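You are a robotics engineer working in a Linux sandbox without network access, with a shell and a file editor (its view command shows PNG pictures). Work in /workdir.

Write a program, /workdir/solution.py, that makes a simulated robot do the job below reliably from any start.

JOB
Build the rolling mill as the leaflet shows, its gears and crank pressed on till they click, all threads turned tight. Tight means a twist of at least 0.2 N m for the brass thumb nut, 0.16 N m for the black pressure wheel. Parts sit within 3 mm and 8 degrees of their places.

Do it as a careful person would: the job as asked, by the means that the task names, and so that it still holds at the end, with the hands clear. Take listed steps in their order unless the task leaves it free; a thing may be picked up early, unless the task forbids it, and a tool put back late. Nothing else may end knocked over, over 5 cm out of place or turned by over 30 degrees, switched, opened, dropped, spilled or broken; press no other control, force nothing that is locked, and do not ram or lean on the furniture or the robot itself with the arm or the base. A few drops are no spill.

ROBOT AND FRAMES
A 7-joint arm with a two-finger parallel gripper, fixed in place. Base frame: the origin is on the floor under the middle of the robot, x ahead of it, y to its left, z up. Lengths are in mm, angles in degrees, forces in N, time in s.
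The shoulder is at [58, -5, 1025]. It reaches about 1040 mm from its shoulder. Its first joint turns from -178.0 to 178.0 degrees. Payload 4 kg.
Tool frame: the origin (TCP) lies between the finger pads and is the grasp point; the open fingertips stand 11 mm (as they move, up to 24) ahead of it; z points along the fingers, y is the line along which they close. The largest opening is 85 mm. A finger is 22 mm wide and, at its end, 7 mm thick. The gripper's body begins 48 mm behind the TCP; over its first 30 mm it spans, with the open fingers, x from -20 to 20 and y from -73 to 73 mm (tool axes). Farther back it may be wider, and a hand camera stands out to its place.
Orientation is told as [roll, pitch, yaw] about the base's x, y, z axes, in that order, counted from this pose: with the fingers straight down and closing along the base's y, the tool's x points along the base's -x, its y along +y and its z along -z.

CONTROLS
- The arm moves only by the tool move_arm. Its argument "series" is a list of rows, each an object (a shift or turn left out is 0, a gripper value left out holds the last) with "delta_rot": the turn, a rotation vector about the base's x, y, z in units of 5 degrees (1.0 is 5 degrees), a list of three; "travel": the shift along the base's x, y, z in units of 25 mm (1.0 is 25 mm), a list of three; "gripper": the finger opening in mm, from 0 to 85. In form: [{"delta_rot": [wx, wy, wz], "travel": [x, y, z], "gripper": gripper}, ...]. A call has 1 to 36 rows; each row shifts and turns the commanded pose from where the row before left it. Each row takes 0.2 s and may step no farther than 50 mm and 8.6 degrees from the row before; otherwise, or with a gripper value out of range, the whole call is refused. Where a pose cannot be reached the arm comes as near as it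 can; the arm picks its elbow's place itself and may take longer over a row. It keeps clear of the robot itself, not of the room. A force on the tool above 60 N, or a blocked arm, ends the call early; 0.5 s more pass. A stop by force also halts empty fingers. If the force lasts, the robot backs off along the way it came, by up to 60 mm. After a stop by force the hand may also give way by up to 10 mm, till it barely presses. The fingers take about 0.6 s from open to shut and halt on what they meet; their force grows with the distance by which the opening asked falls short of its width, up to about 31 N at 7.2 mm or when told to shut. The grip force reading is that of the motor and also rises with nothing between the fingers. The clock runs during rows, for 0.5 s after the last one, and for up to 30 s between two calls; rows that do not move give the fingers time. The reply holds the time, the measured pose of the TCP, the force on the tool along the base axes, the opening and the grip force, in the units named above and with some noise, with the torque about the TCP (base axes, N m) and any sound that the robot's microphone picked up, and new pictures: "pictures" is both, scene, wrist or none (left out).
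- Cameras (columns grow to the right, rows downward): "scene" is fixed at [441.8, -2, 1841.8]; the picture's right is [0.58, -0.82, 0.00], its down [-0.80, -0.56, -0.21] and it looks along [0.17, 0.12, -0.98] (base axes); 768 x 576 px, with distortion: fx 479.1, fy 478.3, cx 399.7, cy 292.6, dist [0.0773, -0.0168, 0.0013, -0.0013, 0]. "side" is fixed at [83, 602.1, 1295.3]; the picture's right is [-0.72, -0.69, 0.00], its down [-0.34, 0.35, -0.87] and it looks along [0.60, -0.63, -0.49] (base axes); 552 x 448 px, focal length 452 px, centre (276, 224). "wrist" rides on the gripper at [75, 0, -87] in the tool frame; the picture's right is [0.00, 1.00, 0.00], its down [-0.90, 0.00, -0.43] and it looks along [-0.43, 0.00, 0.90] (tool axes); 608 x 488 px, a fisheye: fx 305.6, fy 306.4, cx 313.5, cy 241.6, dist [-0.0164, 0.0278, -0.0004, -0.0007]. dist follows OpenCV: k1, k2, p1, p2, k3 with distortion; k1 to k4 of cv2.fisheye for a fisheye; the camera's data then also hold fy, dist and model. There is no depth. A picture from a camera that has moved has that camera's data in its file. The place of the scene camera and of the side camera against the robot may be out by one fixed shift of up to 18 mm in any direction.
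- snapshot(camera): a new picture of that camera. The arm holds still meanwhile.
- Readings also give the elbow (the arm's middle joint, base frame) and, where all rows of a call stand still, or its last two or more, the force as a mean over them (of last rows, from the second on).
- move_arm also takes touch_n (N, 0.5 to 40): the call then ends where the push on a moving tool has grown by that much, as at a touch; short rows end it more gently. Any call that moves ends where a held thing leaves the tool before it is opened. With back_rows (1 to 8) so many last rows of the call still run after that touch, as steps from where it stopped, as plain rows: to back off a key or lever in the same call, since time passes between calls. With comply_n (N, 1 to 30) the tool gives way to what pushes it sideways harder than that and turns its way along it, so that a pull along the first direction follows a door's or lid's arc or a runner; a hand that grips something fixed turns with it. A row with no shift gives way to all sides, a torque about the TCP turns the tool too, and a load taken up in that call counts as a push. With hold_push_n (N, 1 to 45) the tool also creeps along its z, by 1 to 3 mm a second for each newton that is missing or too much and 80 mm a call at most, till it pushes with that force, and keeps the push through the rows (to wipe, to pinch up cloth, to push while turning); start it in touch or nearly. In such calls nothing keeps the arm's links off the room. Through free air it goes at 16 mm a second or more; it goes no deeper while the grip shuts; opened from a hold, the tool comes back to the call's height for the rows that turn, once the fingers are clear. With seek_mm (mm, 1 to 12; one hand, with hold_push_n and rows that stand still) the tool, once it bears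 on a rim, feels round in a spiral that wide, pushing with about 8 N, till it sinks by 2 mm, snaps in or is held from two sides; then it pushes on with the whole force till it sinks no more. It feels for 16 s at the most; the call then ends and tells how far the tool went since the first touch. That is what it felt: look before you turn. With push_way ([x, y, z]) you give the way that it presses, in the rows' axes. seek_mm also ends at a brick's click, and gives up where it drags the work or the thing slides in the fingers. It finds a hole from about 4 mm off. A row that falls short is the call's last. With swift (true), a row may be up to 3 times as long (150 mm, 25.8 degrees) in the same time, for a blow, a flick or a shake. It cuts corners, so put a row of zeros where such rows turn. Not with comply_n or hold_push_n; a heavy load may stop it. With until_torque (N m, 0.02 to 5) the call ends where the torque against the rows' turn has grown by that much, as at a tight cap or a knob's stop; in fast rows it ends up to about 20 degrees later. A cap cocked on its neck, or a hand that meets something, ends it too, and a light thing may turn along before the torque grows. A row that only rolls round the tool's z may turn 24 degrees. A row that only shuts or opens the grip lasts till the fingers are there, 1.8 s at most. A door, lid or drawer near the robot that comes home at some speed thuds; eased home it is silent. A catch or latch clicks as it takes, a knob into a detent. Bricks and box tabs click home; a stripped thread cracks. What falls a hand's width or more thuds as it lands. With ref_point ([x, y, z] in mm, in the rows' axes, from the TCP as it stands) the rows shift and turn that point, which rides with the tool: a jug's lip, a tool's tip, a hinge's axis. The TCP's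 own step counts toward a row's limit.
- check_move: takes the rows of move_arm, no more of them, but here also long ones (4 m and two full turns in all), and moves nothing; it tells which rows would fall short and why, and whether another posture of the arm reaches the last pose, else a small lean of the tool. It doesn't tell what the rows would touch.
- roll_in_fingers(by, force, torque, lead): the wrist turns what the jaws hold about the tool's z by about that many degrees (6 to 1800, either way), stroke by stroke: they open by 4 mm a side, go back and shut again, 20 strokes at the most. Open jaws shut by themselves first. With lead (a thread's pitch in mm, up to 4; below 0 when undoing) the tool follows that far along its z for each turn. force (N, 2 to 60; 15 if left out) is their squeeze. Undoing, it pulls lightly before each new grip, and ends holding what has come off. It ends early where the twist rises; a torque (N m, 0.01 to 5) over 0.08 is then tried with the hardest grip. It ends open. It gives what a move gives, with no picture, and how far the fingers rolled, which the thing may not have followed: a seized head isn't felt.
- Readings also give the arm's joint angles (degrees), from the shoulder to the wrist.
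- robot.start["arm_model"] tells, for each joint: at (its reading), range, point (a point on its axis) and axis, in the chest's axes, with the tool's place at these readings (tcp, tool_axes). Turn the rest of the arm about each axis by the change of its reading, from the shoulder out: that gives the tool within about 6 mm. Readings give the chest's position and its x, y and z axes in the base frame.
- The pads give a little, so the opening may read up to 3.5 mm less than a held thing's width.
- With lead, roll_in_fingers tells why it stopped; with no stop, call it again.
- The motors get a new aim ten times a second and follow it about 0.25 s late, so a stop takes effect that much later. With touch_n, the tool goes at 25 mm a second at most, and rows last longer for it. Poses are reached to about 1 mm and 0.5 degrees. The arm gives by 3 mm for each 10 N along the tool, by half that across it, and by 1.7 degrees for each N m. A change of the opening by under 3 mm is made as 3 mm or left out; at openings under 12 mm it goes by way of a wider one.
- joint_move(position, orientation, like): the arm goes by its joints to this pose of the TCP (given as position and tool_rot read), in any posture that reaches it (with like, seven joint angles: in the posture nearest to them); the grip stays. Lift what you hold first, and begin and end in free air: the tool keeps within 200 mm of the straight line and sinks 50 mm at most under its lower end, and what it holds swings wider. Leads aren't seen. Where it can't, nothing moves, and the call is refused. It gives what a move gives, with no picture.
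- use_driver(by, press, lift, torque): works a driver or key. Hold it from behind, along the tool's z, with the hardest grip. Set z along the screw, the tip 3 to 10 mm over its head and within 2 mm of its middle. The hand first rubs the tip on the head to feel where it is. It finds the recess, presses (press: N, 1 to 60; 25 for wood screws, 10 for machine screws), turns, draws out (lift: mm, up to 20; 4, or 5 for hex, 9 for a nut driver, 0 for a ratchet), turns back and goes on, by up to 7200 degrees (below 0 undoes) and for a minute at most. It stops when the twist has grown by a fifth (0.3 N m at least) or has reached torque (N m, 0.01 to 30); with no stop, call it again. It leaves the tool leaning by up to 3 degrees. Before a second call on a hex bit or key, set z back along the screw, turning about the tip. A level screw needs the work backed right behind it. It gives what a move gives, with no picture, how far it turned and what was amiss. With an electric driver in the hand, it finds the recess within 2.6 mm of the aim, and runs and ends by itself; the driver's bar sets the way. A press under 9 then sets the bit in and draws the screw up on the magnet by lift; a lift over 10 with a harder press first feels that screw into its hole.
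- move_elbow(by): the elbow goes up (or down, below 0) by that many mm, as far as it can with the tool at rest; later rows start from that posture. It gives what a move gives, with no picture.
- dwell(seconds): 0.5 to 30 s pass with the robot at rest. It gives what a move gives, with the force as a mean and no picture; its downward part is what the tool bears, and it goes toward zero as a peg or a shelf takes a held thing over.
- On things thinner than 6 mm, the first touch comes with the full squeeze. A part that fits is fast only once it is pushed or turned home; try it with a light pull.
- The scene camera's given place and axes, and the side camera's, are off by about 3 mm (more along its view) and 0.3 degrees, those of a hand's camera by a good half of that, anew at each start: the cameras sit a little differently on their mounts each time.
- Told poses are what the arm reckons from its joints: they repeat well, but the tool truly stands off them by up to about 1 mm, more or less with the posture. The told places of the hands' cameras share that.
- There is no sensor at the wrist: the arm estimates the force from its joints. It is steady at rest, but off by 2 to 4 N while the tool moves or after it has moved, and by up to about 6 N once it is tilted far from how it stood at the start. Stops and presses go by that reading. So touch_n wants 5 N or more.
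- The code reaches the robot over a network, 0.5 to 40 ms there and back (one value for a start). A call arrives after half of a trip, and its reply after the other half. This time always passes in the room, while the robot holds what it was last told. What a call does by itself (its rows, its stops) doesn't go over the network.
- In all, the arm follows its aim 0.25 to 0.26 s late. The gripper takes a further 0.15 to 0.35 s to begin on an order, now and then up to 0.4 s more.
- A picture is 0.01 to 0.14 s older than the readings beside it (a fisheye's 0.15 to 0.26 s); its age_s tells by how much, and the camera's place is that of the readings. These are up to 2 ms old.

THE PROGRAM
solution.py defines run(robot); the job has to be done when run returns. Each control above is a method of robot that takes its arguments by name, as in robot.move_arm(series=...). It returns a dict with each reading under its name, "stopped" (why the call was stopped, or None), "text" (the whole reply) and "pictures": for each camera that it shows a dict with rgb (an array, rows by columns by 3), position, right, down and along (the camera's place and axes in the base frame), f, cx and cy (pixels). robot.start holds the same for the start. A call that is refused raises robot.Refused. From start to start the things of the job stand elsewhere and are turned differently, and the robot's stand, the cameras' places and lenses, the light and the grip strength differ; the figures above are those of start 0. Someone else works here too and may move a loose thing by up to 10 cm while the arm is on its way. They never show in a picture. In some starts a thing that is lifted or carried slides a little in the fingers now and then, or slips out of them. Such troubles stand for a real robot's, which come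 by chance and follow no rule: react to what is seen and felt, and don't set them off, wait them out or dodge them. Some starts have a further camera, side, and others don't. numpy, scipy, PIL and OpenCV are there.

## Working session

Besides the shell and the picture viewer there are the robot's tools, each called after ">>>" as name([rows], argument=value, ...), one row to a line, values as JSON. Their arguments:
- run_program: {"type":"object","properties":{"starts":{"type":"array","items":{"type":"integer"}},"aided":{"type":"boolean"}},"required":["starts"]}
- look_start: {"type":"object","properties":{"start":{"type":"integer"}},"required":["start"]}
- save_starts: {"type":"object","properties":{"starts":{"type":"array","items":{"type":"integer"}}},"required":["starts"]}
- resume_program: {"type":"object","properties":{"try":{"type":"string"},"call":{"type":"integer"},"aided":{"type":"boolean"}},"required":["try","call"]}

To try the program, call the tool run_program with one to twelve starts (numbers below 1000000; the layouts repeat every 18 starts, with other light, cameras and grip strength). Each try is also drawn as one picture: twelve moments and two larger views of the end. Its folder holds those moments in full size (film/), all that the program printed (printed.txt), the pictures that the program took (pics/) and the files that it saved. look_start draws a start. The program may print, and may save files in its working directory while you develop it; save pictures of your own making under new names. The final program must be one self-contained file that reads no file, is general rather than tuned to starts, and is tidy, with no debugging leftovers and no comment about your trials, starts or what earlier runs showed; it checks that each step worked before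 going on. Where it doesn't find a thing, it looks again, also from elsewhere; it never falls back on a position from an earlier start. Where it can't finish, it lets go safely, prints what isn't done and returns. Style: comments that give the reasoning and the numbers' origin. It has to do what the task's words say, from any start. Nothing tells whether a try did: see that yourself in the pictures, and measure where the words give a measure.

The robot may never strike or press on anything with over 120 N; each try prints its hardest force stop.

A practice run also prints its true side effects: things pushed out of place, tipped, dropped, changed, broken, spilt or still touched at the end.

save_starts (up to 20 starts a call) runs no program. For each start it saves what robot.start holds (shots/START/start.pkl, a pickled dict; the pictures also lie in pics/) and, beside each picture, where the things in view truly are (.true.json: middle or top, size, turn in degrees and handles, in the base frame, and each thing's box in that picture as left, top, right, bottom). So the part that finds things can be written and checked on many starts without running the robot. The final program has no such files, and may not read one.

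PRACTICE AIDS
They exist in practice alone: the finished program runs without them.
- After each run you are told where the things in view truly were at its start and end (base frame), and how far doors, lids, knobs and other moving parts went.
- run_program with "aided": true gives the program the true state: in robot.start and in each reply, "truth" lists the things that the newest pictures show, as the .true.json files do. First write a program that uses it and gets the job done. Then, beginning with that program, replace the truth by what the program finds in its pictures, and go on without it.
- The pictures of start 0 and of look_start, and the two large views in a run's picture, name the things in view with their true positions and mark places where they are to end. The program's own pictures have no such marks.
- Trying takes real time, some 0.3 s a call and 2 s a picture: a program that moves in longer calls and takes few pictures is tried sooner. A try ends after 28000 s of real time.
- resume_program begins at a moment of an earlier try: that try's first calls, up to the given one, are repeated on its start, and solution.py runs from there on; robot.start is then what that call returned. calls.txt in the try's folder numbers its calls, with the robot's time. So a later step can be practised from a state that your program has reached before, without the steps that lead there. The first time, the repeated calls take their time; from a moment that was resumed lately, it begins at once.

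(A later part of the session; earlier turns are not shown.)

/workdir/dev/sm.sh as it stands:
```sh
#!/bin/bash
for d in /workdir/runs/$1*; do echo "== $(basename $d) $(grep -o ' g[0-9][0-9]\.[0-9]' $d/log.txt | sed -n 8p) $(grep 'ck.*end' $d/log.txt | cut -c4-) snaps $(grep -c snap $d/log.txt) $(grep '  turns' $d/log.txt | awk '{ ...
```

```bash
cd /workdir; dev/sm.sh 023 | cut -c1-220 | head -150
```

```text
== 023_start18  g31.6  snaps 0 
DROP lower bearing [ 13.39 -45.77 164.  ]
TROUBLE dropped on purpose
EXAMINE lower bearing  1.59 [ -64.62 -153.16    7.5 ]
ROUTE lower bearing -0.2 False w 20.240685304501994  gripcost -0.23 ROUGH
EXAMINE lower bearing  1.61 [-189.97 -157.45    7.5 ]
DROP lower bearing [ 60.67 -13.68 139.8 ]
TROUBLE dropped on purpose
EXAMINE lower bearing  1.65 [132.77  16.38   7.5 ]
ROUTE lower bearing 0.2 False w 33.669259379478035  gripcost 0.22 ROUGH
EXAMINE lower bearing  1.66 [ 265.46 -169.6     7.5 ]
DROP long roller [-19.49   7.9  162.33]
TROUBLE dropped on purpose
EXAMINE long roller  0.74 [ 7.64 -1.71 79.34]
EXAMINE long roller  0.88 [ 7.51  1.08 75.86]
EXAMINE long roller  0.52 [-1.52 -0.01 90.13]
EXAMINE long roller  0.0 [-237.8   317.52   22.  ]
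EXAMINE long roller  0.32 [-4.25 -0.47 92.7 ]
EXAMINE long roller  0.54 [11.77 -0.11 79.66]
EXAMINE long roller  0.9 [ 2.78  0.44 57.44]
EXAMINE long roller  0.24 [-27.14  26.37  51.16]
EXAMINE long roller  1.1 [333.43 375.33  69.59]
FAILED Traceback (most recent call last):
== 023_start19  g30.5  snaps 0 
DROP lower bearing [-54.71  -8.23 154.7 ]
heard: thud
TROUBLE dropped on purpose
EXAMINE lower bearing  1.52 [-198.37   13.71   12.69]
ROUTE lower bearing 0.8 False w 36.15328519525531  gripcost 0.81 ROUGH
EXAMINE lower bearing  1.66 [ 322.79 -168.87    7.5 ]
DROP centre gear [ 40.62  20.31 195.37]
TROUBLE dropped on purpose
EXAMINE centre gear  0.51 [ 40.3   35.56 167.77]
heard: thud
EXAMINE centre gear  0.43 [93.78 14.98 16.44]
EXAMINE centre gear  0.3 [-36.09  22.17  16.15]
EXAMINE centre gear  1.35 [105.2   28.77  16.44]
ROUTE centre gear 1.0 False w 49.08727483376157  gripcost 0.99 ROUGH
EXAMINE centre gear  1.28 [228.32 -96.75  16.24]
ROUTE centre gear 0.5 False w 41.55479293742076  gripcost 0.49 ROUGH
EXAMINE centre gear  1.2 [221.25 -83.36  16.44]
ROUTE centre gear 0.4 False w 39.82734028320124  gripcost 0.43 ROUGH
EXAMINE centre gear  1.23 [216.67 -83.02  16.44]
ROUTE centre gear 0.4 False w 40.497243689789116  gripcost 0.45 ROUGH
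EXAMINE centre gear  1.33 [232.97 -79.78  16.44]
ROUTE centre gear 0.5 False w 43.07229000313947  gripcost 0.54 ROUGH
EXAMINE centre gear  1.31 [228.61 -97.17  16.43]
ROUTE centre gear 0.5 False w 42.480876892815616  gripcost 0.52 ROUGH
EXAMINE centre gear  1.24 [229.39 -78.98  16.44]
ROUTE centre gear 0.6 False w 44.16479542403738  gripcost 0.57 ROUGH
EXAMINE centre gear  1.32 [235.42 -79.08  16.1 ]
ROUTE centre gear 0.6 False w 44.50777022581343  gripcost 0.58 ROUGH
EXAMINE centre gear  1.36 [231.45 -98.57  16.15]
ROUTE centre gear 0.5 False w 40.97587171764172  gripcost 0.47 ROUGH
EXAMINE centre gear  1.24 [232.55 -80.25  16.44]
ROUTE centre gear 0.6 False w 44.403758151537204  gripcost 0.58 ROUGH
EXAMINE centre gear  1.34 [238.57 -80.75  16.13]
ROUTE centre gear 0.6 False w 44.0538015805414  gripcost 0.57 ROUGH
EXAMINE centre gear  1.24 [228.84 -77.64  16.44]
ROUTE centre gear 0.6 False w 44.14875180133015  gripcost 0.57 ROUGH
EXAMINE centre gear  1.24 [231.39 -96.98  16.44]
ROUTE centre gear 0.5 False w 42.27846827668111  gripcost 0.51 ROUGH
TROUBLE a move ended early: stopped in row 3: the held thing left the tool; the commanded pose is now the measured one
FAILED Traceback (most recent call last):
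== 023_start20  g22.6  snaps 0 
DROP lower bearing [-30.56  55.88 155.7 ]
TROUBLE dropped on purpose
EXAMINE lower bearing  1.7 [48.15 91.36  7.5 ]
DROP lower bearing [-40.94  41.25 154.6 ]
heard: thud
TROUBLE dropped on purpose
EXAMINE lower bearing  1.72 [10.83 89.87 10.  ]
DROP long roller [-41.23  -1.45 161.99]
TROUBLE dropped on purpose
EXAMINE long roller  0.4 [121.68 159.53  76.72]
EXAMINE long roller  0.98 [-94.99 -55.86  17.88]
EXAMINE long roller  0.0 [-309.5   263.62   22.  ]
EXAMINE long roller  0.0 [ 83.06 321.3   22.  ]
FAILED Traceback (most recent call last):
== 023_start22  g23.8  snaps 0 
DROP lower bearing [-48.8    6.34 155.6 ]
TROUBLE dropped on purpose
EXAMINE lower bearing  1.66 [-136.84  101.83    7.5 ]
TROUBLE the lower bearing does not sit right
EXAMINE lower bearing  1.56 [-42.01  -1.78 114.74]
DROP long roller [-51.67   0.45 161.57]
TROUBLE dropped on purpose
EXAMINE long roller  0.06 [139.74  99.46  22.  ]
EXAMINE long roller  1.53 [-172.34   15.13   17.  ]
ROUTE long roller 0.7 False w 26.448700904911902  gripcost 0.73 ROUGH
EXAMINE long roller  1.47 [265.07 193.46  17.  ]
DROP upper bearing [-39.85 -31.79 169.5 ]
TROUBLE dropped on purpose
TROUBLE the fingers missed the upper bearing
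EXAMINE upper bearing  1.62 [ -40.73 -203.5    10.  ]
EXAMINE upper bearing  0.61 [-7.65 18.28 39.22]
EXAMINE upper bearing  0.62 [270.49  13.56   7.5 ]
EXAMINE upper bearing  0.41 [168.16 -44.05   7.5 ]
FAILED Traceback (most recent call last):
== 023_start24  g26.0  snaps 0 
DROP lower bearing [-66.34 -15.41 154.7 ]
heard: thud
TROUBLE dropped on purpose
EXAMINE lower bearing  1.49 [-102.81   -9.79    7.5 ]
DROP short roller [-15.37   7.76 161.88]
TROUBLE dropped on purpose
EXAMINE upper bearing  1.59 [-119.22   44.42   10.  ]
EXAMINE short roller  0.85 [114.17 147.41  72.1 ]
EXAMINE short roller  0.22 [18.31 38.24 17.  ]
EXAMINE short roller  0.27 [ 5.57 -0.22 17.  ]
EXAMINE short roller  0.26 [-12.38   6.94  99.62]
EXAMINE short roller  0.54 [-19.23   2.78  17.  ]
EXAMINE short roller  0.0 [-184.33  283.3    22.  ]
EXAMINE short roller  0.08 [77.39 70.27 56.8 ]
EXAMINE short roller  0.17 [ 25.89 138.01  17.  ]
EXAMINE short roller  1.27 [-58.66 135.18  84.56]
TROUBLE the short roller is not where it was
EXAMINE short roller  0.0 [203.91 296.03  22.  ]
EXAMINE short roller  0.24 [-13.76  13.23 110.56]
EXAMINE short roller  0.0 [-186.81  290.43   22.  ]
EXAMINE short roller  0.61 [ -8.73   8.82 106.3 ]
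EXAMINE short roller  0.28 [-18.62  34.66  17.  ]
EXAMINE short roller  0.23 [-11.8    4.32 141.92]
EXAMINE upper bearing  1.51 [-119.13   44.25   10.  ]
EXAMINE short roller  0.34 [-13.88   4.44 118.02]
EXAMINE short roller  0.24 [59.83 20.98 22.  ]
EXAMINE short roller  0.18 [-13.83  47.13  17.  ]
EXAMINE short roller  0.21 [-80.37 183.92  22.  ]
EXAMINE short roller  0.0 [-168.5   275.35   22.  ]
EXAMINE short roller  0.15 [ -8.71 -44.08  22.  ]
EXAMINE short roller  0.19 [-67.16  12.5   99.6 ]
FAILED Traceback (most recent call last):
== 023_start25  g38.6 ck 247 end real 903s cpu 85s snaps 3 
TRAY 20 90 5.7981009223279605 [[ 0.09 -1.94]
== 023_start28  g37.2  snaps 0 
DROP short roller [-55.67  23.99 162.17]
TROUBLE dropped on purpose
EXAMINE upper bearing  1.58 [-157.2   -34.56   10.  ]
EXAMINE short roller  1.5 [-124.73  -71.24   17.  ]
DROP upper bearing [-43.49  -6.94 170.1 ]
TROUBLE dropped on purpose
EXAMINE upper bearing  1.49 [-44.92  -4.63 109.77]
ROUTE upper bearing -0.3 False w 17.558057526087566  gripcost -0.31 ROUGH
EXAMINE upper bearing  1.65 [-178.85 -111.35   10.  ]
ROUTE upper bearing -0.4 False w 16.35050209214924  gripcost -0.35 ROUGH
EXAMINE upper bearing  1.59 [-178.44 -109.42   10.  ]
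ROUTE upper bearing -0.4 False w 15.08803878324187  gripcost -0.40 ROUGH
EXAMINE upper bearing  1.61 [-177.25 -110.09   10.  ]
ROUTE upper bearing -0.4 False w 15.107459595978384  gripcost -0.40 ROUGH
EXAMINE upper bearing  1.6 [-178.1  -111.39   10.  ]
```

```bash
cd /workdir; cat src/00_head.py src/10_geom.py src/20_shapes.py src/25_parts.py
```

```text
"""Builds the rolling mill of the leaflet."""
import collections
import copy
import functools
import itertools
import re

import cv2
import numpy as np
from scipy import ndimage
from scipy.spatial import KDTree
from scipy.spatial.transform import Rotation

# ---------------------------------------------------------------- geometry
# A pose is a 4 x 4 matrix; lengths are in mm and angles in degrees.

X, Y, Z = np.eye(3)
inv = np.linalg.inv


def norm(v):
    return np.linalg.norm(v, axis=-1)


def unit(v):
    v = np.asarray(v, float)
    return v / (np.linalg.norm(v, axis=-1, keepdims=True) + 1e-12)


def wrap(angle, period=360.0):
    return (angle + period / 2) % period - period / 2


def shift(*v):
    pose = np.eye(4)
    pose[:3, 3] = np.ravel(v)
    return pose


def turn(axis, angle=1.0):
    pose = np.eye(4)
    pose[:3, :3] = cv2.Rodrigues(np.radians(angle) * np.asarray(axis, float))[0]
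    return pose


def apply(pose, points):
    return np.asarray(points, float) @ pose[:3, :3].T + pose[:3, 3]


def at(pose, point):
    """The same orientation at another place."""
    pose = pose.copy()
    pose[:3, 3] = point
    return pose


def turn_between(a, b):
    """The rotation vector (base axes) that takes pose a's axes to pose b's."""
    return Rotation.from_matrix(b[:3, :3] @ a[:3, :3].T).as_rotvec(degrees=True)


def heading(v):
    return np.degrees(np.arctan2(v[1], v[0]))


def angle_between(a, b):
    return np.degrees(np.arccos(np.clip(unit(a) @ unit(b), -1, 1)))


def nudge(pose, x):
    """The pose shifted by x[:3] and turned about its origin by x[3:], in the outer axes."""
    return at(turn(x[3:6]) @ pose, pose[:3, 3] + x[:3])


def between(a, b, part):
    return nudge(a, part * np.r_[b[:3, 3] - a[:3, 3], turn_between(a, b)])


def spaced(lo, hi, step):
    count = max(1, int(round(abs(hi - lo) / step)))
    return lo + (hi - lo) * (np.arange(count) + 0.5) / count


class Box:
    """An axis-parallel box given by its three ranges; a number h stands for (-h, h)."""

    def __init__(self, *ranges):
        self.lo, self.hi = np.array([sorted(r) if np.ndim(r) else (-r, r) for r in ranges], float).T

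    def distance(self, points):
        q = np.abs(points - (self.lo + self.hi) / 2) - (self.hi - self.lo) / 2
        return np.maximum(np.maximum(q[..., 0], q[..., 1]), q[..., 2])

    def edges(self, step):
        """Rows of a point on an edge and the edge's direction there."""
        rows = []
        for i, j, k in ((0, 1, 2), (1, 2, 0), (2, 0, 1)):
            along = spaced(self.lo[i], self.hi[i], step)
            for a, b in itertools.product((self.lo, self.hi), repeat=2):
                row = np.zeros((len(along), 6))
                row[:, i], row[:, j], row[:, k], row[:, 3 + i] = along, a[j], b[k], 1
                rows.append(row)
        return rows

    def outline(self, eye, step):
        return []


class Round:
    """A cylinder or cone about a line through centre, along a coordinate axis from lo to hi."""

    def __init__(self, axis, lo, hi, radius, end_radius=None, centre=(0, 0, 0)):
        self.axis, self.centre, self.ends = axis, np.array(centre, float), (lo, hi)
        self.radii = (radius, radius if end_radius is None else end_radius)

    def distance(self, points):
        i = int(np.argmax(self.axis))
        q = points - self.centre
        h, r = q[..., i], np.hypot(q[..., i - 1], q[..., i - 2])
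        return np.maximum(np.maximum(self.ends[0] - h, h - self.ends[1]),
                          r - np.interp(h, self.ends, self.radii))

    def edges(self, step):
        rows = []
        a, b = np.roll(self.axis, 1), np.roll(self.axis, 2)
        for h, r in zip(self.ends, self.radii):
            t = spaced(0, 2 * np.pi, min(step / r, 0.5))[:, None]
            out = np.cos(t) * a + np.sin(t) * b
            rows.append(np.hstack([self.centre + h * self.axis + r * out, np.cross(self.axis, out)]))
        return rows

    def line(self, out, step):
        """The straight line on the mantle that lies in the direction out."""
        h = spaced(*self.ends, step)[:, None]
        way = unit(np.diff(self.ends) * self.axis + np.diff(self.radii) * out)
        points = self.centre + h * self.axis + np.interp(h, self.ends, self.radii) * out
        return np.hstack([points, np.broadcast_to(way, points.shape)])

    def outline(self, eye, step):
        q = eye - self.centre
        q = q - (q @ self.axis) * self.axis
        c = min(1.0, np.mean(self.radii) / (norm(q) + 1e-9))
        side = np.sqrt(1 - c * c) * np.cross(self.axis, unit(q))
        return [self.line(c * unit(q) + s * side, step) for s in (-1, 1)]


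class Shape:
    """A thing's form: the union of solids less the cuts."""

    def __init__(self, solids, cuts=(), step=1.5):
        self.solids, self.cuts, self.step = list(solids), list(cuts), step
        rows = [e for piece in self.solids + self.cuts for e in piece.edges(step)]
        rows += [cut.line(s * np.roll(cut.axis, 1), step)
                 for cut in self.cuts if isinstance(cut, Round) for s in (-1, 1)]
        rows = np.vstack(rows)
        # A true edge has neither none, half nor all of a small ring round it in the material.
        a = unit(np.cross(rows[:, 3:], np.eye(3)[np.argmin(np.abs(rows[:, 3:]), 1)]))
        b = np.cross(rows[:, 3:], a)
        filled = sum(self.distance(rows[:, :3] + 0.2 * (np.cos(t) * a + np.sin(t) * b)) < 0
                     for t in spaced(0, 2 * np.pi, np.pi / 4))
        self.edges = rows[filled % 4 != 0]
        self.points = self.edges[:, :3]
        self.hulls = [np.vstack(solid.edges(step))[:, :3] for solid in self.solids]
        self.lo, self.hi = self.points.min(0), self.points.max(0)
        self.middle = (self.lo + self.hi) / 2
        self.radius = norm(self.points - self.middle).max()

    def distance(self, points):
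        """Below 0 inside; outside, never more than the true distance."""
        d = np.minimum.reduce([solid.distance(points) for solid in self.solids])
        return np.maximum.reduce([d] + [-cut.distance(points) + 0.01 for cut in self.cuts])

    def core(self):
        """Points well inside the material."""
        points = np.array(list(itertools.product(*[spaced(a, b, 2.5) for a, b in zip(self.lo, self.hi)])))
        points = points[self.distance(points) < -2]
        return np.random.default_rng(0).permutation(points)[:300]

    def hides(self, points, eye):
        """Which of the points the shape hides from the eye (all in its own axes)."""
        way = unit(eye - points)
        end = np.minimum(norm(eye - points) - 25, norm(points - self.middle) + self.radius)
        gone = np.full(len(points), 0.8)
        hidden = np.zeros(len(points), bool)
        live = np.arange(len(points))
        while len(live):
            d = self.distance(points[live] + gone[live, None] * way[live])
            hidden[live] = d < -0.1
            gone[live] += np.maximum(d, 0.7 + 0.1 * gone[live])
            live = live[~hidden[live] & (gone[live] < end[live])]
        return hidden

    def seen_edges(self, eye):
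        rows = np.vstack([self.edges] + [e for s in self.solids for e in s.outline(eye, self.step)])
        rows = rows[self.distance(rows[:, :3]) > -0.1]
        return rows[~self.hides(rows[:, :3], eye)]


# ---------------------------------------------------------------- the hand

def tip_reach(opening):
    """How far the fingertips stand ahead of the TCP: they swing on links 57.5 mm long."""
    return np.sqrt(57.5 ** 2 - (opening / 2 - 5.7) ** 2) - 33


def pads(opening):
    tip = tip_reach(opening)
    return [Box(11, (s * opening / 2, s * (opening / 2 + 7)), (tip - 37.5, tip)) for s in (-1, 1)]


HANDS = {}


def hand_shape(opening, margin=0.0):
    """The gripper, wrist and camera in tool axes, from the data sheet and side views."""
    key = round(opening), margin
    if key not in HANDS:
        half, tip = key[0] / 2, tip_reach(key[0])
        boxes = pads(key[0])
        for s in (-1, 1):
            boxes += [Box(8, (s * half, s * (half + 12)), (tip - 38, tip - 4)),
                      Box(13.5, (s * (half + 1), s * (half + 18)), (tip - 45, tip - 31)),
                      Box(19.5, (s * (half + 1), s * (half + 32)), (tip - 58, tip - 38)),
                      Box(19.5, (0, s * (half / 2 + 52)), (-72, min(tip - 58, -47)))]
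        boxes += [Box(20, 73, (-95, -62)), Box(31, 42, (-100, -66)),
                  Box((62, 100), 15, (-118, -82)), Box((-62, -30), 20, (-125, -85)),
                  Box((30, 85), 46, (-172, -140))]
        for box in boxes:
            box.lo, box.hi = box.lo - margin, box.hi + margin
        HANDS[key] = Shape(boxes + [Round(Z, -350, -92, 40)], step=5)
        HANDS[key].corners = np.array([corner for box in boxes
                                       for corner in itertools.product(*zip(box.lo, box.hi))])
    return HANDS[key]


# The hand with all the space that its fingers pass through as they open or shut.
BUSY_HAND = Shape(hand_shape(85).solids + [Box(11, 50, (-48, tip_reach(40))), Box(11, 28, (-48, tip_reach(11)))], step=5)


# ---------------------------------------------------------------- the kit
# Sizes are measured in the hand camera's pictures. The mill's axes: x runs along the rollers
# toward the crank, y from the front to the back, z up from the table top.

SIDES = (-1, 1)
SLOT, STUD, PEG = 42.0, 35.0, 45.0      # the slots' x, the studs' y, the table pegs' y
SILL, PEDESTAL, TOP = 33.8, 60.8, 112.0


def frame_shape():
    solids, cuts = [Box(65.5, 61.6, (1, 16.2))], []
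    for s in SIDES:
        column = (s * 31.4, s * 52.6)
        solids += [Box(column, 43.6, (16.2, TOP)), Box(23.7, (s * 38.4, s * 51.6), (16.2, PEDESTAL)),
                   Round(Z, TOP, 124.7, 3.05, centre=(s * SLOT, -s * STUD, 0)),
                   Round(Z, TOP, 136.7, 3.7, centre=(s * SLOT, s * STUD, 0))]
        solids += [Round(Z, PEDESTAL, 71.3, 2.3, centre=(t * 12, s * PEG, 0)) for t in SIDES]
        cuts += [Box((s * 33.7, s * 50.3), 15.1, (SILL, TOP)), Box(column, 11.45, (SILL, TOP))]
    return Shape(solids, cuts, step=2)


def block_shape(height, *notches):
    return Shape([Box(7.5, 14.4, (0, height))],
                 [Round(X, -7.5, 7.5, 7.2, centre=(0, 0, z)) for z in notches])


def roller_shape(*more):
    return Shape([Round(X, -29.3, 29.3, 17), Round(X, -54, -29.3, 6.8), Round(X, 29.3, 55, 6.8),
                  Round(X, 55, 68, 5.2), *more])


class Kind:
    """A sort of thing: its form and colour, how many the kit has and how it may lie.

    The first of its rests is the way it is laid out, in its wooden stand if it has one; the
    others, turned by the given falls, are how it can come to lie once it has tipped over.
    """

    sharpness = 0.75    # the usual share of matched edges in a near picture

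    def __init__(self, name, count, colour, shape, axis=None, half_turn=False, stand=None, falls=()):
        self.name, self.count, self.colour, self.shape = name, count, colour, shape
        self.axis, self.stand = axis, stand
        self.family = {RED: BLACK, STEEL: BLACK, BRASS: BRONZE}.get(colour, colour)     # colours that blend
        self.twins = [np.eye(4)] + [turn(Z, 180)] * half_turn
        self.rests = [shift(0, 0, -stand.lo[2] if stand else 0)]
        for fall in falls:
            self.rests.append(shift(0, 0, -apply(fall, shape.points)[:, 2].min()) @ fall)

    def turned(self, a, b):
        """The angle between two of its poses, leaving out the turns that make no difference."""
        if self.axis is None:
            return min(norm(turn_between(a @ twin, b)) for twin in self.twins)
        return min(angle_between((a @ twin)[:3, :3] @ self.axis, b[:3, :3] @ self.axis) for twin in self.twins)

    def yaws(self, rest, step):
        """The turns about the vertical under which it looks different."""
        if self.axis is not None and abs(rest[2, :3] @ self.axis) > 0.99:
            return [0.0]
        return np.arange(0, 180 if len(self.twins) > 1 and abs(rest[2, 2]) > 0.99 else 360, step)


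FRAME = frame_shape()
FITTINGS = Shape([solid for solid in FRAME.solids if isinstance(solid, Round)]      # the frame's bare steel
                 + [Round(Z, 16, 21, 6, centre=(s * 55.4, t * 53, 0)) for s in SIDES for t in SIDES])
GREEN, RED, BLACK, STEEL, BRASS, BRONZE, GLARE, WOOD, OTHER = range(9)
AS_IS, ON_FACE, ON_END, OVER = np.eye(4), turn(Y, 90), turn(X, 90), turn(X, 180)
GEAR = Shape([Round(X, -6.1, 6.1, 17.2)], [Round(X, -6.1, 6.1, 5.5)])
POCKET = Shape([Box(26, 20, (-22.2, -17)), Box(11, 15, (-17, -10))], step=4)
CRADLE = Shape([Box(46, 36, (-22, -17))] + [Box((s * 17, s * 27), 20, (-17, -12)) for s in SIDES], step=4)

LOWER = Kind("lower bearing", 2, BRONZE, block_shape(20, 20), None, True, falls=(ON_FACE, ON_END, OVER))
UPPER = Kind("upper bearing", 2, BRONZE, block_shape(20, 0), None, True, falls=(ON_FACE, ON_END, OVER))
SPACER = Kind("spacer", 2, BLACK, block_shape(35, 0, 35), None, True, falls=(ON_FACE, ON_END))
LONG = Kind("long roller", 1, STEEL, roller_shape(Round(X, 68, 85.5, 3.8)), X, stand=CRADLE, falls=(AS_IS,))
SHORT = Kind("short roller", 1, STEEL, roller_shape(), X, stand=CRADLE, falls=(AS_IS,))
TABLE = Kind("steel table", 2, STEEL, Shape(
    [Box(22, 21.9, (0, 10))], [Round(Z, 0, 10, 3.3, centre=(s * 12, 0, 0)) for s in SIDES]), None, True)
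PLATE = Kind("top plate", 1, GREEN, Shape(
    [Box(53, 44, (0, 9)), Round(Z, 9, 18.8, 13), Round(Z, 18.8, 36, 3.2)],
    [Round(Z, 0, 9, 4.1, centre=(s * SLOT, t * STUD, 0)) for s in SIDES for t in (-1, 0, 1)]), None, True)
NUT = Kind("thumb nut", 2, BRASS, Shape([Round(Z, 5, 16, 12.2), Round(Z, 0, 5, 7.3)], [Round(Z, 0, 16, 4)]), Z,
           falls=(ON_FACE, turn(Y, 45), OVER))
WHEEL = Kind("pressure wheel", 2, BLACK, Shape(
    [Round(Z, 0, 12, 3.7), Round(Z, 12, 22.5, 7.6), Round(Z, 22.5, 30, 17.9), Round(Z, 30, 44.4, 12.8)]), Z,
    falls=(turn(Y, 108), turn(Y, 58), OVER))
TEE = Kind("centre gear", 1, STEEL, Shape(
    [Round(Z, 0, 8, 24), Round(Z, 8, 38.7, 8), Round(X, -26, 26, 3.4, centre=(0, 0, 31.6))]), None, True,
    falls=(turn(X, 118), turn(X, 118) @ turn(Z, 19), turn(X, 118) @ turn(Z, -19), OVER))
BLACK_GEAR = Kind("black gear", 1, BLACK, GEAR, X, True, stand=POCKET, falls=(ON_FACE, AS_IS))
BRASS_GEAR = Kind("brass gear", 1, BRASS, GEAR, X, True, stand=POCKET, falls=(ON_FACE, AS_IS))
CRANK = Kind("crank", 1, RED, Shape(
    [Round(Z, 0, 15, 9.9), Box((0, 46), 6, (0, 4.6)), Round(Z, 4.6, 36, 7.8, centre=(39, 0, 0)),
     Round(Z, 36, 44, 7.8, 5.9, centre=(39, 0, 0))],
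    [Round(Z, 0, 15, 4.6)]), falls=(turn(X, 90), turn(X, -90), turn(Y, 215)))
BLOCK = Kind("wooden block", 1, WOOD, Shape(
    [Box(55, 18, (0, 16))], [Round(Z, 3, 16, 4.2, centre=(s * 32, 0, 0)) for s in SIDES]), None, True)
TRAY = Kind("gears' tray", 1, WOOD, Shape([Box(41.6, 19.6, (0, 5.5))] + [
    Box((x + s * 6.7, x + s * 10.9), 14.8, (5.5, 12.4)) for x in (-25, 25) for s in SIDES]), None, True)
PATCH = Kind("patch of colour", 0, OTHER, Shape([Round(Z, -10, 15, 18)]))
# The models have no teeth, so from close by fewer of their edges match.
WHEEL.sharpness = TEE.sharpness = BLACK_GEAR.sharpness = BRASS_GEAR.sharpness = 0.4
PARTS = (LOWER, UPPER, SPACER, LONG, SHORT, TABLE, PLATE, NUT, WHEEL, TEE, BLACK_GEAR, BRASS_GEAR, CRANK)


class Thing:
    def __init__(self, kind, pose):
        self.kind, self.shape, self.pose = kind, kind.shape, pose
        self.loose = True           # not yet built in
        self.examined = False       # seen close by from several sides, as it now lies

    @property
    def middle(self):
        return apply(self.pose, self.shape.middle)

    def is_at(self, pose, slack, play=np.zeros(3)):
        """Whether it is within slack mm of a pose, or of the straight way from there along play."""
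        off = (self.pose - pose)[:3, 3]
        off = off - np.clip(off @ unit(play), 0, norm(play)) * unit(play)
        return norm(off) < slack and self.kind.turned(self.pose, pose) < 7
```

```bash
cd /workdir; cat src/30_view.py src/40_arm.py
```

```text
# ---------------------------------------------------------------- pictures

class View:
    """One picture with its camera. For the hand's camera also the tool's pose and opening."""

    def __init__(self, picture, tool=None, opening=None):
        self.rgb = np.ascontiguousarray(picture["rgb"])
        self.f = np.array([picture["f"], picture.get("fy", picture["f"])])
        self.centre = np.array([picture["cx"], picture["cy"]])
        self.dist = np.array(picture.get("dist", np.zeros(5)), float)
        self.fisheye = picture.get("model") == "fisheye"
        self.told = shift(picture["position"])
        axes = np.array([picture["right"], picture["down"], picture["along"]]).T
        self.told[:3, :3] = Rotation.from_matrix(axes).as_matrix()
        self.pose, self.tool, self.opening = self.told, tool, opening
        # The root evens out light and shade, so that edges count alike in both.
        soft = cv2.GaussianBlur(self.rgb.astype(np.float32), (0, 0), 0.7)
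        self.image = np.sqrt((soft + 6) / np.percentile(soft, 70)).astype(np.float32)

    @property
    def eye(self):
        return self.pose[:3, 3]

    def edge_maps(self):
        """For eight directions, how clearly an edge runs across each within a pixel (0 to 1)."""
        gx, gy = (cv2.Sobel(self.image, cv2.CV_32F, *order) / 8 for order in ((1, 0), (0, 1)))
        slope = np.array([norm(gx * np.cos(t) + gy * np.sin(t)) for t in np.arange(8) * np.pi / 8])
        clear = np.clip((slope - np.roll(slope, 4, 0) - 0.012) / 0.04, 0, 1).astype(np.float32)
        return np.array([cv2.GaussianBlur(cv2.dilate(m, np.ones((3, 3))), (0, 0), 0.7) for m in clear])

    def lens(self, q):
        """The pixels of points given in the camera's axes (OpenCV's two lens models)."""
        x, y, z, k = q[..., 0], q[..., 1], q[..., 2], self.dist
        if self.fisheye:
            r = np.hypot(x, y) + 1e-9
            t = np.arctan2(r, z)
            t2 = t * t
            gain = t * (1 + t2 * (k[0] + t2 * (k[1] + t2 * (k[2] + t2 * k[3])))) / r
            u, v = x * gain, y * gain
        else:
            x, y = x / np.maximum(z, 1), y / np.maximum(z, 1)
            r2 = np.minimum(x * x + y * y, 1.5)
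            gain = 1 + r2 * (k[0] + r2 * (k[1] + r2 * k[4]))
            u = x * gain + 2 * k[2] * x * y + k[3] * (r2 + 2 * x * x)
            v = y * gain + 2 * k[3] * x * y + k[2] * (r2 + 2 * y * y)
        return np.stack([u, v], -1) * self.f + self.centre

    def project(self, points):
        return self.lens(apply(inv(self.pose), points))

    def rays(self, pixels):
        matrix = np.array([[self.f[0], 0, self.centre[0]], [0, self.f[1], self.centre[1]], [0, 0, 1]])
        undo = cv2.fisheye.undistortPoints if self.fisheye else cv2.undistortPoints
        flat = undo(np.array(pixels, float).reshape(-1, 1, 2), matrix, self.dist)[:, 0]
        rays = unit(np.c_[flat, np.ones(len(flat))] @ self.pose[:3, :3].T)
        return rays.reshape(np.shape(pixels)[:-1] + (3,))

    def on_level(self, pixels, z):
        rays = self.rays(pixels)
        return self.eye + rays * (z - self.eye[2]) / rays[..., 2:]

    def within(self, pixels, border=4):
        size = np.array(self.rgb.shape[1::-1])
        inside = ((pixels > border) & (pixels < size - 1 - border)).all(-1)
        # The fisheye's corners are black.
        return inside & (norm((pixels - self.centre) / self.f) < 1.1) if self.fisheye else inside

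    def cover(self, shape, pose):
        """The mask of the pixels that a shape covers, its cuts included."""
        mask = np.zeros(self.rgb.shape[:2], np.uint8)
        for hull in shape.hulls:
            q = apply(inv(self.pose) @ pose, hull)
            q = q[q[:, 2] > 20]
            if len(q) > 2:
                corners = cv2.convexHull(np.round(self.lens(q) * 8).astype(np.int32))
                cv2.fillConvexPoly(mask, corners, 1, shift=3)
        return mask > 0

    def open_pixels(self):
        """The mask of the pixels that show the room rather than the hand or the lens's rim."""
        mask = self.within(np.indices(self.rgb.shape[:2])[::-1].transpose(1, 2, 0))
        return mask if self.tool is None else mask & ~self.cover(hand_shape(self.opening, 1.0), self.tool)

    def marked(self, mask, points):
        """A mask's values where the points appear."""
        pixels = np.clip(np.round(self.project(points)).astype(int), 0, np.array(mask.shape[::-1]) - 1)
        return mask[pixels[..., 1], pixels[..., 0]]


def grow(mask, by):
    return cv2.dilate(mask.astype(np.uint8), np.ones((2 * by + 1, 2 * by + 1))) > 0


def sample(image, pixels):
    """The image's values at pixels of any array shape."""
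    flat = np.asarray(pixels, np.float32).reshape(-1, 2)
    # OpenCV takes maps of under 32768 a side.
    grid = np.resize(flat, (len(flat) // 1024 + 1, 1024, 2))
    values = cv2.remap(image, grid, None, cv2.INTER_LINEAR, borderMode=cv2.BORDER_REPLICATE)
    return values.reshape((-1,) + image.shape[2:])[:len(flat)].reshape(pixels.shape[:-1] + image.shape[2:])


def visible_edges(view, shape, pose, others=()):
    """The edge rows (own axes) of a shape that neither it, the hand nor the others hide."""
    return in_sight(view, shape, pose, shape.seen_edges(apply(inv(pose), view.eye)), others)


def in_sight(view, shape, pose, rows, others):
    """Those of a shape's points that are in the picture and behind neither the hand nor the others."""
    rows = rows[view.within(view.project(apply(pose, rows[:, :3])))]
    if view.tool is not None and not view.marked(view.open_pixels, apply(pose, rows[:, :3])).all():
        others = [(hand_shape(view.opening, 1.0), view.tool), *others]
    middle = apply(pose, shape.middle)
    for other, place in others:
        aside = norm(np.cross(apply(place, other.middle) - middle, unit(view.eye - middle)))
        if aside < shape.radius + other.radius:
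            back = inv(place)
            rows = rows[~other.hides(apply(back @ pose, rows[:, :3]), apply(back, view.eye))]
    return rows


def edge_pixels(view, rows, local):
    """Pixels and pixel normals of edge rows, given the shape's pose in the camera's axes."""
    pixels = view.lens(apply(local, rows[:, :3]))
    way = unit(view.lens(apply(local, rows[:, :3] + 0.2 * rows[:, 3:])) - pixels)
    return pixels, way[:, ::-1] * [1, -1]


def nearest_edges(view, pixels, normals, reach):
    """How far along each normal the picture's edge lies (px), and how clear it is (0 to 1)."""
    steps = np.arange(-reach - 1.5, reach + 1.6, 0.5)
    line = pixels[:, None] + steps[:, None] * normals[:, None]
    side = (normals[:, ::-1] * [1, -1])[:, None]
    left, mid, right = (sample(view.image, line + s * side) for s in (-1, 0, 1))
    profile = (left + mid + right) / 3
    # An edge that crosses the line aslant belongs to something else.
    slope = norm(profile[:, 2:] - profile[:, :-2])
    clear = slope - 0.5 * norm(left - right)[:, 1:-1]
    a, b, c = slope[:, :-2], slope[:, 1:-1], slope[:, 2:]
    # Wood grain and sensor noise stay under a slope of 0.015; a part's edges have 0.03 and more.
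    strength = np.clip(clear[:, 1:-1] - 0.012, 0, None) * ((b >= a) & (b > c))
    best = np.argmax(np.sqrt(strength) * np.exp(-(steps[2:-2] / reach) ** 2), 1)
    pick = np.arange(len(best)), best
    offset = steps[2:-2][best] + 0.25 * (a - c)[pick] / np.minimum((a - 2 * b + c)[pick], -1e-6)
    return np.clip(offset, -reach - 1, reach + 1), np.minimum(strength[pick] / 0.03, 1)


def fit_edges(terms, spread, reaches=(4, 3, 2, 1.5, 1.5), start=None):
    """The parameters that lay model edges on the pictures' edges, and the share that then match.

    Each term is (view, edge rows, function from the parameters to the pose in the camera's axes).
    spread tells how far each parameter is expected to be from 0; one with 0 stays fixed.
    """
    spread = np.asarray(spread, float)
    free = np.flatnonzero(spread)
    x = np.zeros(len(spread)) if start is None else np.array(start, float)
    terms = [term for term in terms if len(term[1]) >= 8]
    if not terms:
        return x, 0.0
    for reach in reaches:
        slopes, misses, weights = [], [], []
        for view, rows, local in terms:
            pixels, normals = edge_pixels(view, rows, local(x))
            miss, weight = nearest_edges(view, pixels, normals, reach)
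            moved = [view.lens(apply(local(x + 0.01 * e), rows[:, :3])) for e in np.eye(len(x))[free]]
            slopes.append(((np.reshape(moved, (-1,) + pixels.shape) - pixels) * normals).sum(2).T / 0.01)
            misses.append(miss)
            weights.append(weight)
        slope, miss, weight = np.vstack(slopes), np.hstack(misses), np.hstack(weights)
        step, prior = np.zeros(len(free)), 1 / spread[free] ** 2
        for _ in range(5):
            w = weight / (1 + ((miss - slope @ step) / (0.35 * reach)) ** 2)
            step = np.linalg.solve(slope.T @ (w[:, None] * slope) + np.diag(prior),
                                   slope.T @ (w * miss) - prior * x[free])
        x[free] += step
    return x, float(np.mean(weight * (np.abs(miss - slope @ step) < 1)))


def fit_pose(views, shape, pose, spread, others=(), reaches=(4, 3, 2, 1.5, 1.5)):
    """A shape's pose refined in the views (spread as for nudge), and the share of matched edges."""
    terms = [(view, visible_edges(view, shape, pose, others),
              lambda x, back=inv(view.pose): back @ nudge(pose, x)) for view in views]
    x, score = fit_edges(terms, spread, reaches)
    return nudge(pose, x), score


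def search(view, shape, poses, reach, mask=None):
    """Each pose slid level by up to reach mm to where its edges in the mask match best, best first."""
    found = []
    for pose in poses:
        rows = shape.seen_edges(apply(inv(pose), view.eye))
        rows = rows[view.marked(view.open_pixels if mask is None else mask, apply(pose, rows[:, :3]))]
        if len(rows) < 25:
            continue
        pixels, normals = edge_pixels(view, rows[::len(rows) // 200 + 1], inv(view.pose) @ pose)
        middle = apply(pose, shape.middle)
        most = int(reach * view.f[0] / norm(middle - view.eye)) + 1
        steps = np.arange(-most, most + 1, most // 14 + 1)
        way = np.round(np.arctan2(normals[:, 1], normals[:, 0]) * 8 / np.pi).astype(int) % 8
        column, row = np.round(pixels).astype(int).T[..., None, None]
        _, height, width = view.edge_maps.shape
        match = view.edge_maps[way[:, None, None], np.clip(row + steps[:, None], 0, height - 1),
                               np.clip(column + steps, 0, width - 1)].mean(0)
        best = steps[list(np.unravel_index(match.argmax(), match.shape))][::-1]
        found.append((match.max(), shift(view.on_level(view.project(middle) + best, middle[2]) - middle) @ pose))
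    return [pose for _, pose in sorted(found, key=lambda entry: -entry[0])]


# ---------------------------------------------------------------- the arm

FINGERS_DOWN = np.diag([-1.0, 1.0, -1.0, 1.0])


class Trouble(Exception):
    """A step did not go as it should."""


def lean_to(way):
    """The least turn that takes straight down to the given direction."""
    return turn(unit(np.cross(-Z, way)), angle_between(-Z, way))


class Arm:
    """The robot's controls in terms of poses, with a model of what the arm can reach."""

    def __init__(self, robot):
        self.robot = robot
        start, model = robot.start, robot.start["arm_model"]
        joints = np.array(model["point"])
        self.shoulder = np.array(start["chest position"]) + [joints[0][0], joints[0][1], joints[1][2]]
        self.upper, self.fore = norm(joints[3] - joints[1]), norm(joints[5] - joints[3])
        self.hand = norm(model["tcp"] - joints[5])
        self.sounds = []
        self.read(start)
        self.mount = inv(self.pose) @ View(start["pictures"]["wrist"]).told     # the camera in tool axes
        self.aim, self.readings = self.pose.copy(), 1

    def read(self, reply):
        self.reply, self.opening = reply, reply["opening"]
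        self.pose = shift(reply["position"])
        self.pose[:3, :3] = Rotation.from_euler("xyz", reply["tool_rot"], degrees=True).as_matrix()
        self.pose = self.pose @ FINGERS_DOWN
        self.force = np.array(reply.get("mean force", reply["wrist_force"]), float)
        self.sounds += re.findall("snap|click|thud|crack", reply["text"])
        return reply

    @property
    def place(self):
        return self.pose[:3, 3]

    def empty(self):
        """Whether the fingers have lost what they held; no part is gripped at under 12 mm."""
        return self.opening < 5 or "left the tool" in self.reply["text"]

    def clicked(self):
        return "snap" in self.sounds or "click" in self.sounds

    def posture(self, poses):
        """With the elbow up: the wrist's distance from the shoulder, its bend and its roll."""
        x, y, z, place = np.moveaxis(poses[..., :3, :], -1, 0)
        line = place - self.hand * z - self.shoulder
        span, side = norm(line), unit(np.cross(Z, line))
        cosine = np.clip((self.upper ** 2 + span ** 2 - self.fore ** 2) / (2 * self.upper * span), -1, 1)[..., None]
        fore = unit(line - self.upper * unit(cosine * line + np.sqrt(1 - cosine ** 2) * np.cross(line, side)))
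        # Where the fingers point above the forearm's line, the wrist bends the other way.
        way = np.sign((np.cross(fore, z) * side).sum(-1))
        bend = way * np.degrees(np.arccos(np.clip((fore * z).sum(-1), -1, 1)))
        return span, bend, np.degrees(np.arctan2((fore * y).sum(-1), (fore * x).sum(-1)))

    def strain(self, poses):
        """0 for a comfortable pose, rising toward the joints' ends, infinite beyond them.

        Past 130 degrees of roll the arm swings its elbow out sideways, and a wrist that is
        nearly straight has to spin fast, so both are avoided.
        """
        span, bend, roll = self.posture(poses)
        slack = self.upper + self.fore - span
        strain = sum(np.maximum(0, excess) for excess in (
            (25 - slack) / 10, (bend - 100) / 10, (abs(roll) - 115) / 8, (330 - span) / 30))
        return np.where((slack < 4) | (span < 270) | (bend < 12) | (bend > 113) | (abs(roll) > 140), np.inf, strain)

    def facing(self, point):
        return heading(np.asarray(point)[:2] - self.shoulder[:2])

    def stance(self, point, lean=0.0, spin=0.0):
        """A tool pose: the fingers lean away from the robot; at spin 0 the camera is beyond them."""
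        return (shift(point) @ turn(Z, self.facing(point)) @ turn(Y, -lean)
                @ turn(Z, 180 + spin) @ FINGERS_DOWN)

    def spin(self, pose):
        """The tool's turn about its z, counted so that it has no jump within the wrist's range."""
        yaw = heading((inv(lean_to(pose[:3, 2])) @ pose)[:3, 0])
        wrist = self.facing(pose[:3, 3] - self.hand * pose[:3, 2])
        return wrist + wrap(yaw - wrist)

    def sweep(self, a, b):
        """Poses along the straight way from a to b that keep the wrist's roll off its stop."""
        spins = self.spin(a), self.spin(b)
        swing = abs(spins[1] - spins[0]) + angle_between(a[:3, 2], b[:3, 2])
        count = int(max(norm(b[:3, 3] - a[:3, 3]) / 44, swing / 8)) + 1
        poses = []
        for part in np.arange(1, count + 1) / count:
            mix = (1 - part) * a + part * b
            poses.append(shift(mix[:3, 3]) @ lean_to(mix[:3, 2])
                         @ turn(Z, 180 + np.interp(part, (0, 1), spins)) @ FINGERS_DOWN)
        return poses

    def move(self, *poses, grip=None, pace=45.0, rest=0, picture=False, **options):
        """Goes through the poses in straight lines, pace mm a row. Returns why it stopped, or None."""
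        rows, last = [], self.aim
        for pose in poses or [self.aim]:
            way, rot = pose[:3, 3] - last[:3, 3], turn_between(last, pose)
            if pose is not (poses or [pose])[-1] and norm(way) + norm(rot) < 0.5:
                continue
            count = int(max(norm(way) / pace, norm(rot) / 8.4)) + 1
            rows += [{"travel": (way / count / 25).tolist(), "delta_rot": (rot / count / 5).tolist()}
                     for _ in range(count)]
            last = pose
        rows += [{"travel": [0, 0, 0]} for _ in range(rest)]
        if grip is not None:
            rows[0]["gripper"] = float(np.clip(grip, 0, 85))
        moved = norm(last[:3, 3] - self.aim[:3, 3]) > 1.5
        while rows:
            series, rows = rows[:36], rows[36:]
            shown = {"pictures": "wrist"} if picture and not rows else {}
            reply = self.read(self.robot.move_arm(series=series, **shown, **options))
            stopped = reply["stopped"] or ("out of reach" if "out of reach" in reply["text"] else None)
            if stopped or "hold_push_n" in options:
                self.lose_aim()
                return stopped
        # The tool lands about 0.3 mm off the commanded pose, which is not told: a running mean
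        # of the readings since the last stop finds it.
        self.aim = last.copy()
        if moved and rest and not options:
            self.readings += 1
            self.aim = between(self.aim, self.pose, 1 / min(self.readings, 6))
        return None

    def lose_aim(self):
        self.aim, self.readings = self.pose.copy(), 0

    def go(self, *poses, **options):
        """A move through free air."""
        stopped = self.move(*poses, **options)
        if stopped:
            raise Trouble(f"a move ended early: {stopped}")

    def feel(self, pose):
        """Goes toward a pose till the tool touches something, and returns by how much it fell short.
        The force estimate jumps as the arm sets off, so a touch only counts when it repeats."""
        way, short = unit(pose[:3, 3] - self.place), np.inf
        while True:
            stopped = self.move(pose, touch_n=7, rest=2)
            before, short = short, (pose[:3, 3] - self.place) @ way
            if not stopped or "left the tool" in stopped or not 2 < short < before - 1.5:
                return short
            self.move(shift(-4 * way) @ self.aim)

    def look(self, *poses, **options):
        """Moves, comes to rest and takes a picture with the hand's camera."""
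        self.go(*poses, rest=3, picture=True, **options)
        view = View(self.reply["pictures"]["wrist"], self.pose, self.opening)
        view.pose = self.pose @ self.mount
        return view

    def within_reach(self, pose):
        """The pose with the fingers leaned outward as far as it takes to reach it."""
        axis = unit(np.cross(pose[:3, 3] - self.shoulder, Z))
        for lean in range(60):
            leaning = nudge(pose, np.r_[0, 0, 0, lean * axis])
            span, bend, _ = self.posture(leaning)
            if span < self.upper + self.fore - 4 and bend < 114:
                break
        return leaning

    def roll(self, by, **options):
        """Turns what is between the fingers. Returns how far they rolled and why they stopped."""
        reply = self.read(self.robot.roll_in_fingers(by=by, **options))
        self.lose_aim()
        return reply["fingers rolled"], reply["stopped"] or ""

    def rise_and_untwist(self, height):
        """Goes straight up or down to a height and turns the wrist back toward mid-range."""
        raised = at(self.aim, [*self.aim[:2, 3], height])
        roll = 0.8 * self.reply["joint angles"][6]
        self.go(*[raised @ turn(Z, roll * part) for part in np.linspace(0, 1, 5)])

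    def unwind(self, point):
        """Takes up the posture that the model assumes, elbow up and wrist mid-range, at a point."""
        self.rise_and_untwist(point[2])
        pose = self.stance(point)
        self.go(*self.sweep(self.aim, pose))
        if abs(self.reply["joint angles"][2]) > 25:
            angles = Rotation.from_matrix((pose @ FINGERS_DOWN)[:3, :3]).as_euler("xyz", degrees=True)
            self.read(self.robot.joint_move(position=pose[:3, 3].tolist(), orientation=angles.tolist(),
                                            like=[float(self.facing(point)), 15, 0, 85, 0, 80, 0]))
            self.lose_aim()
```

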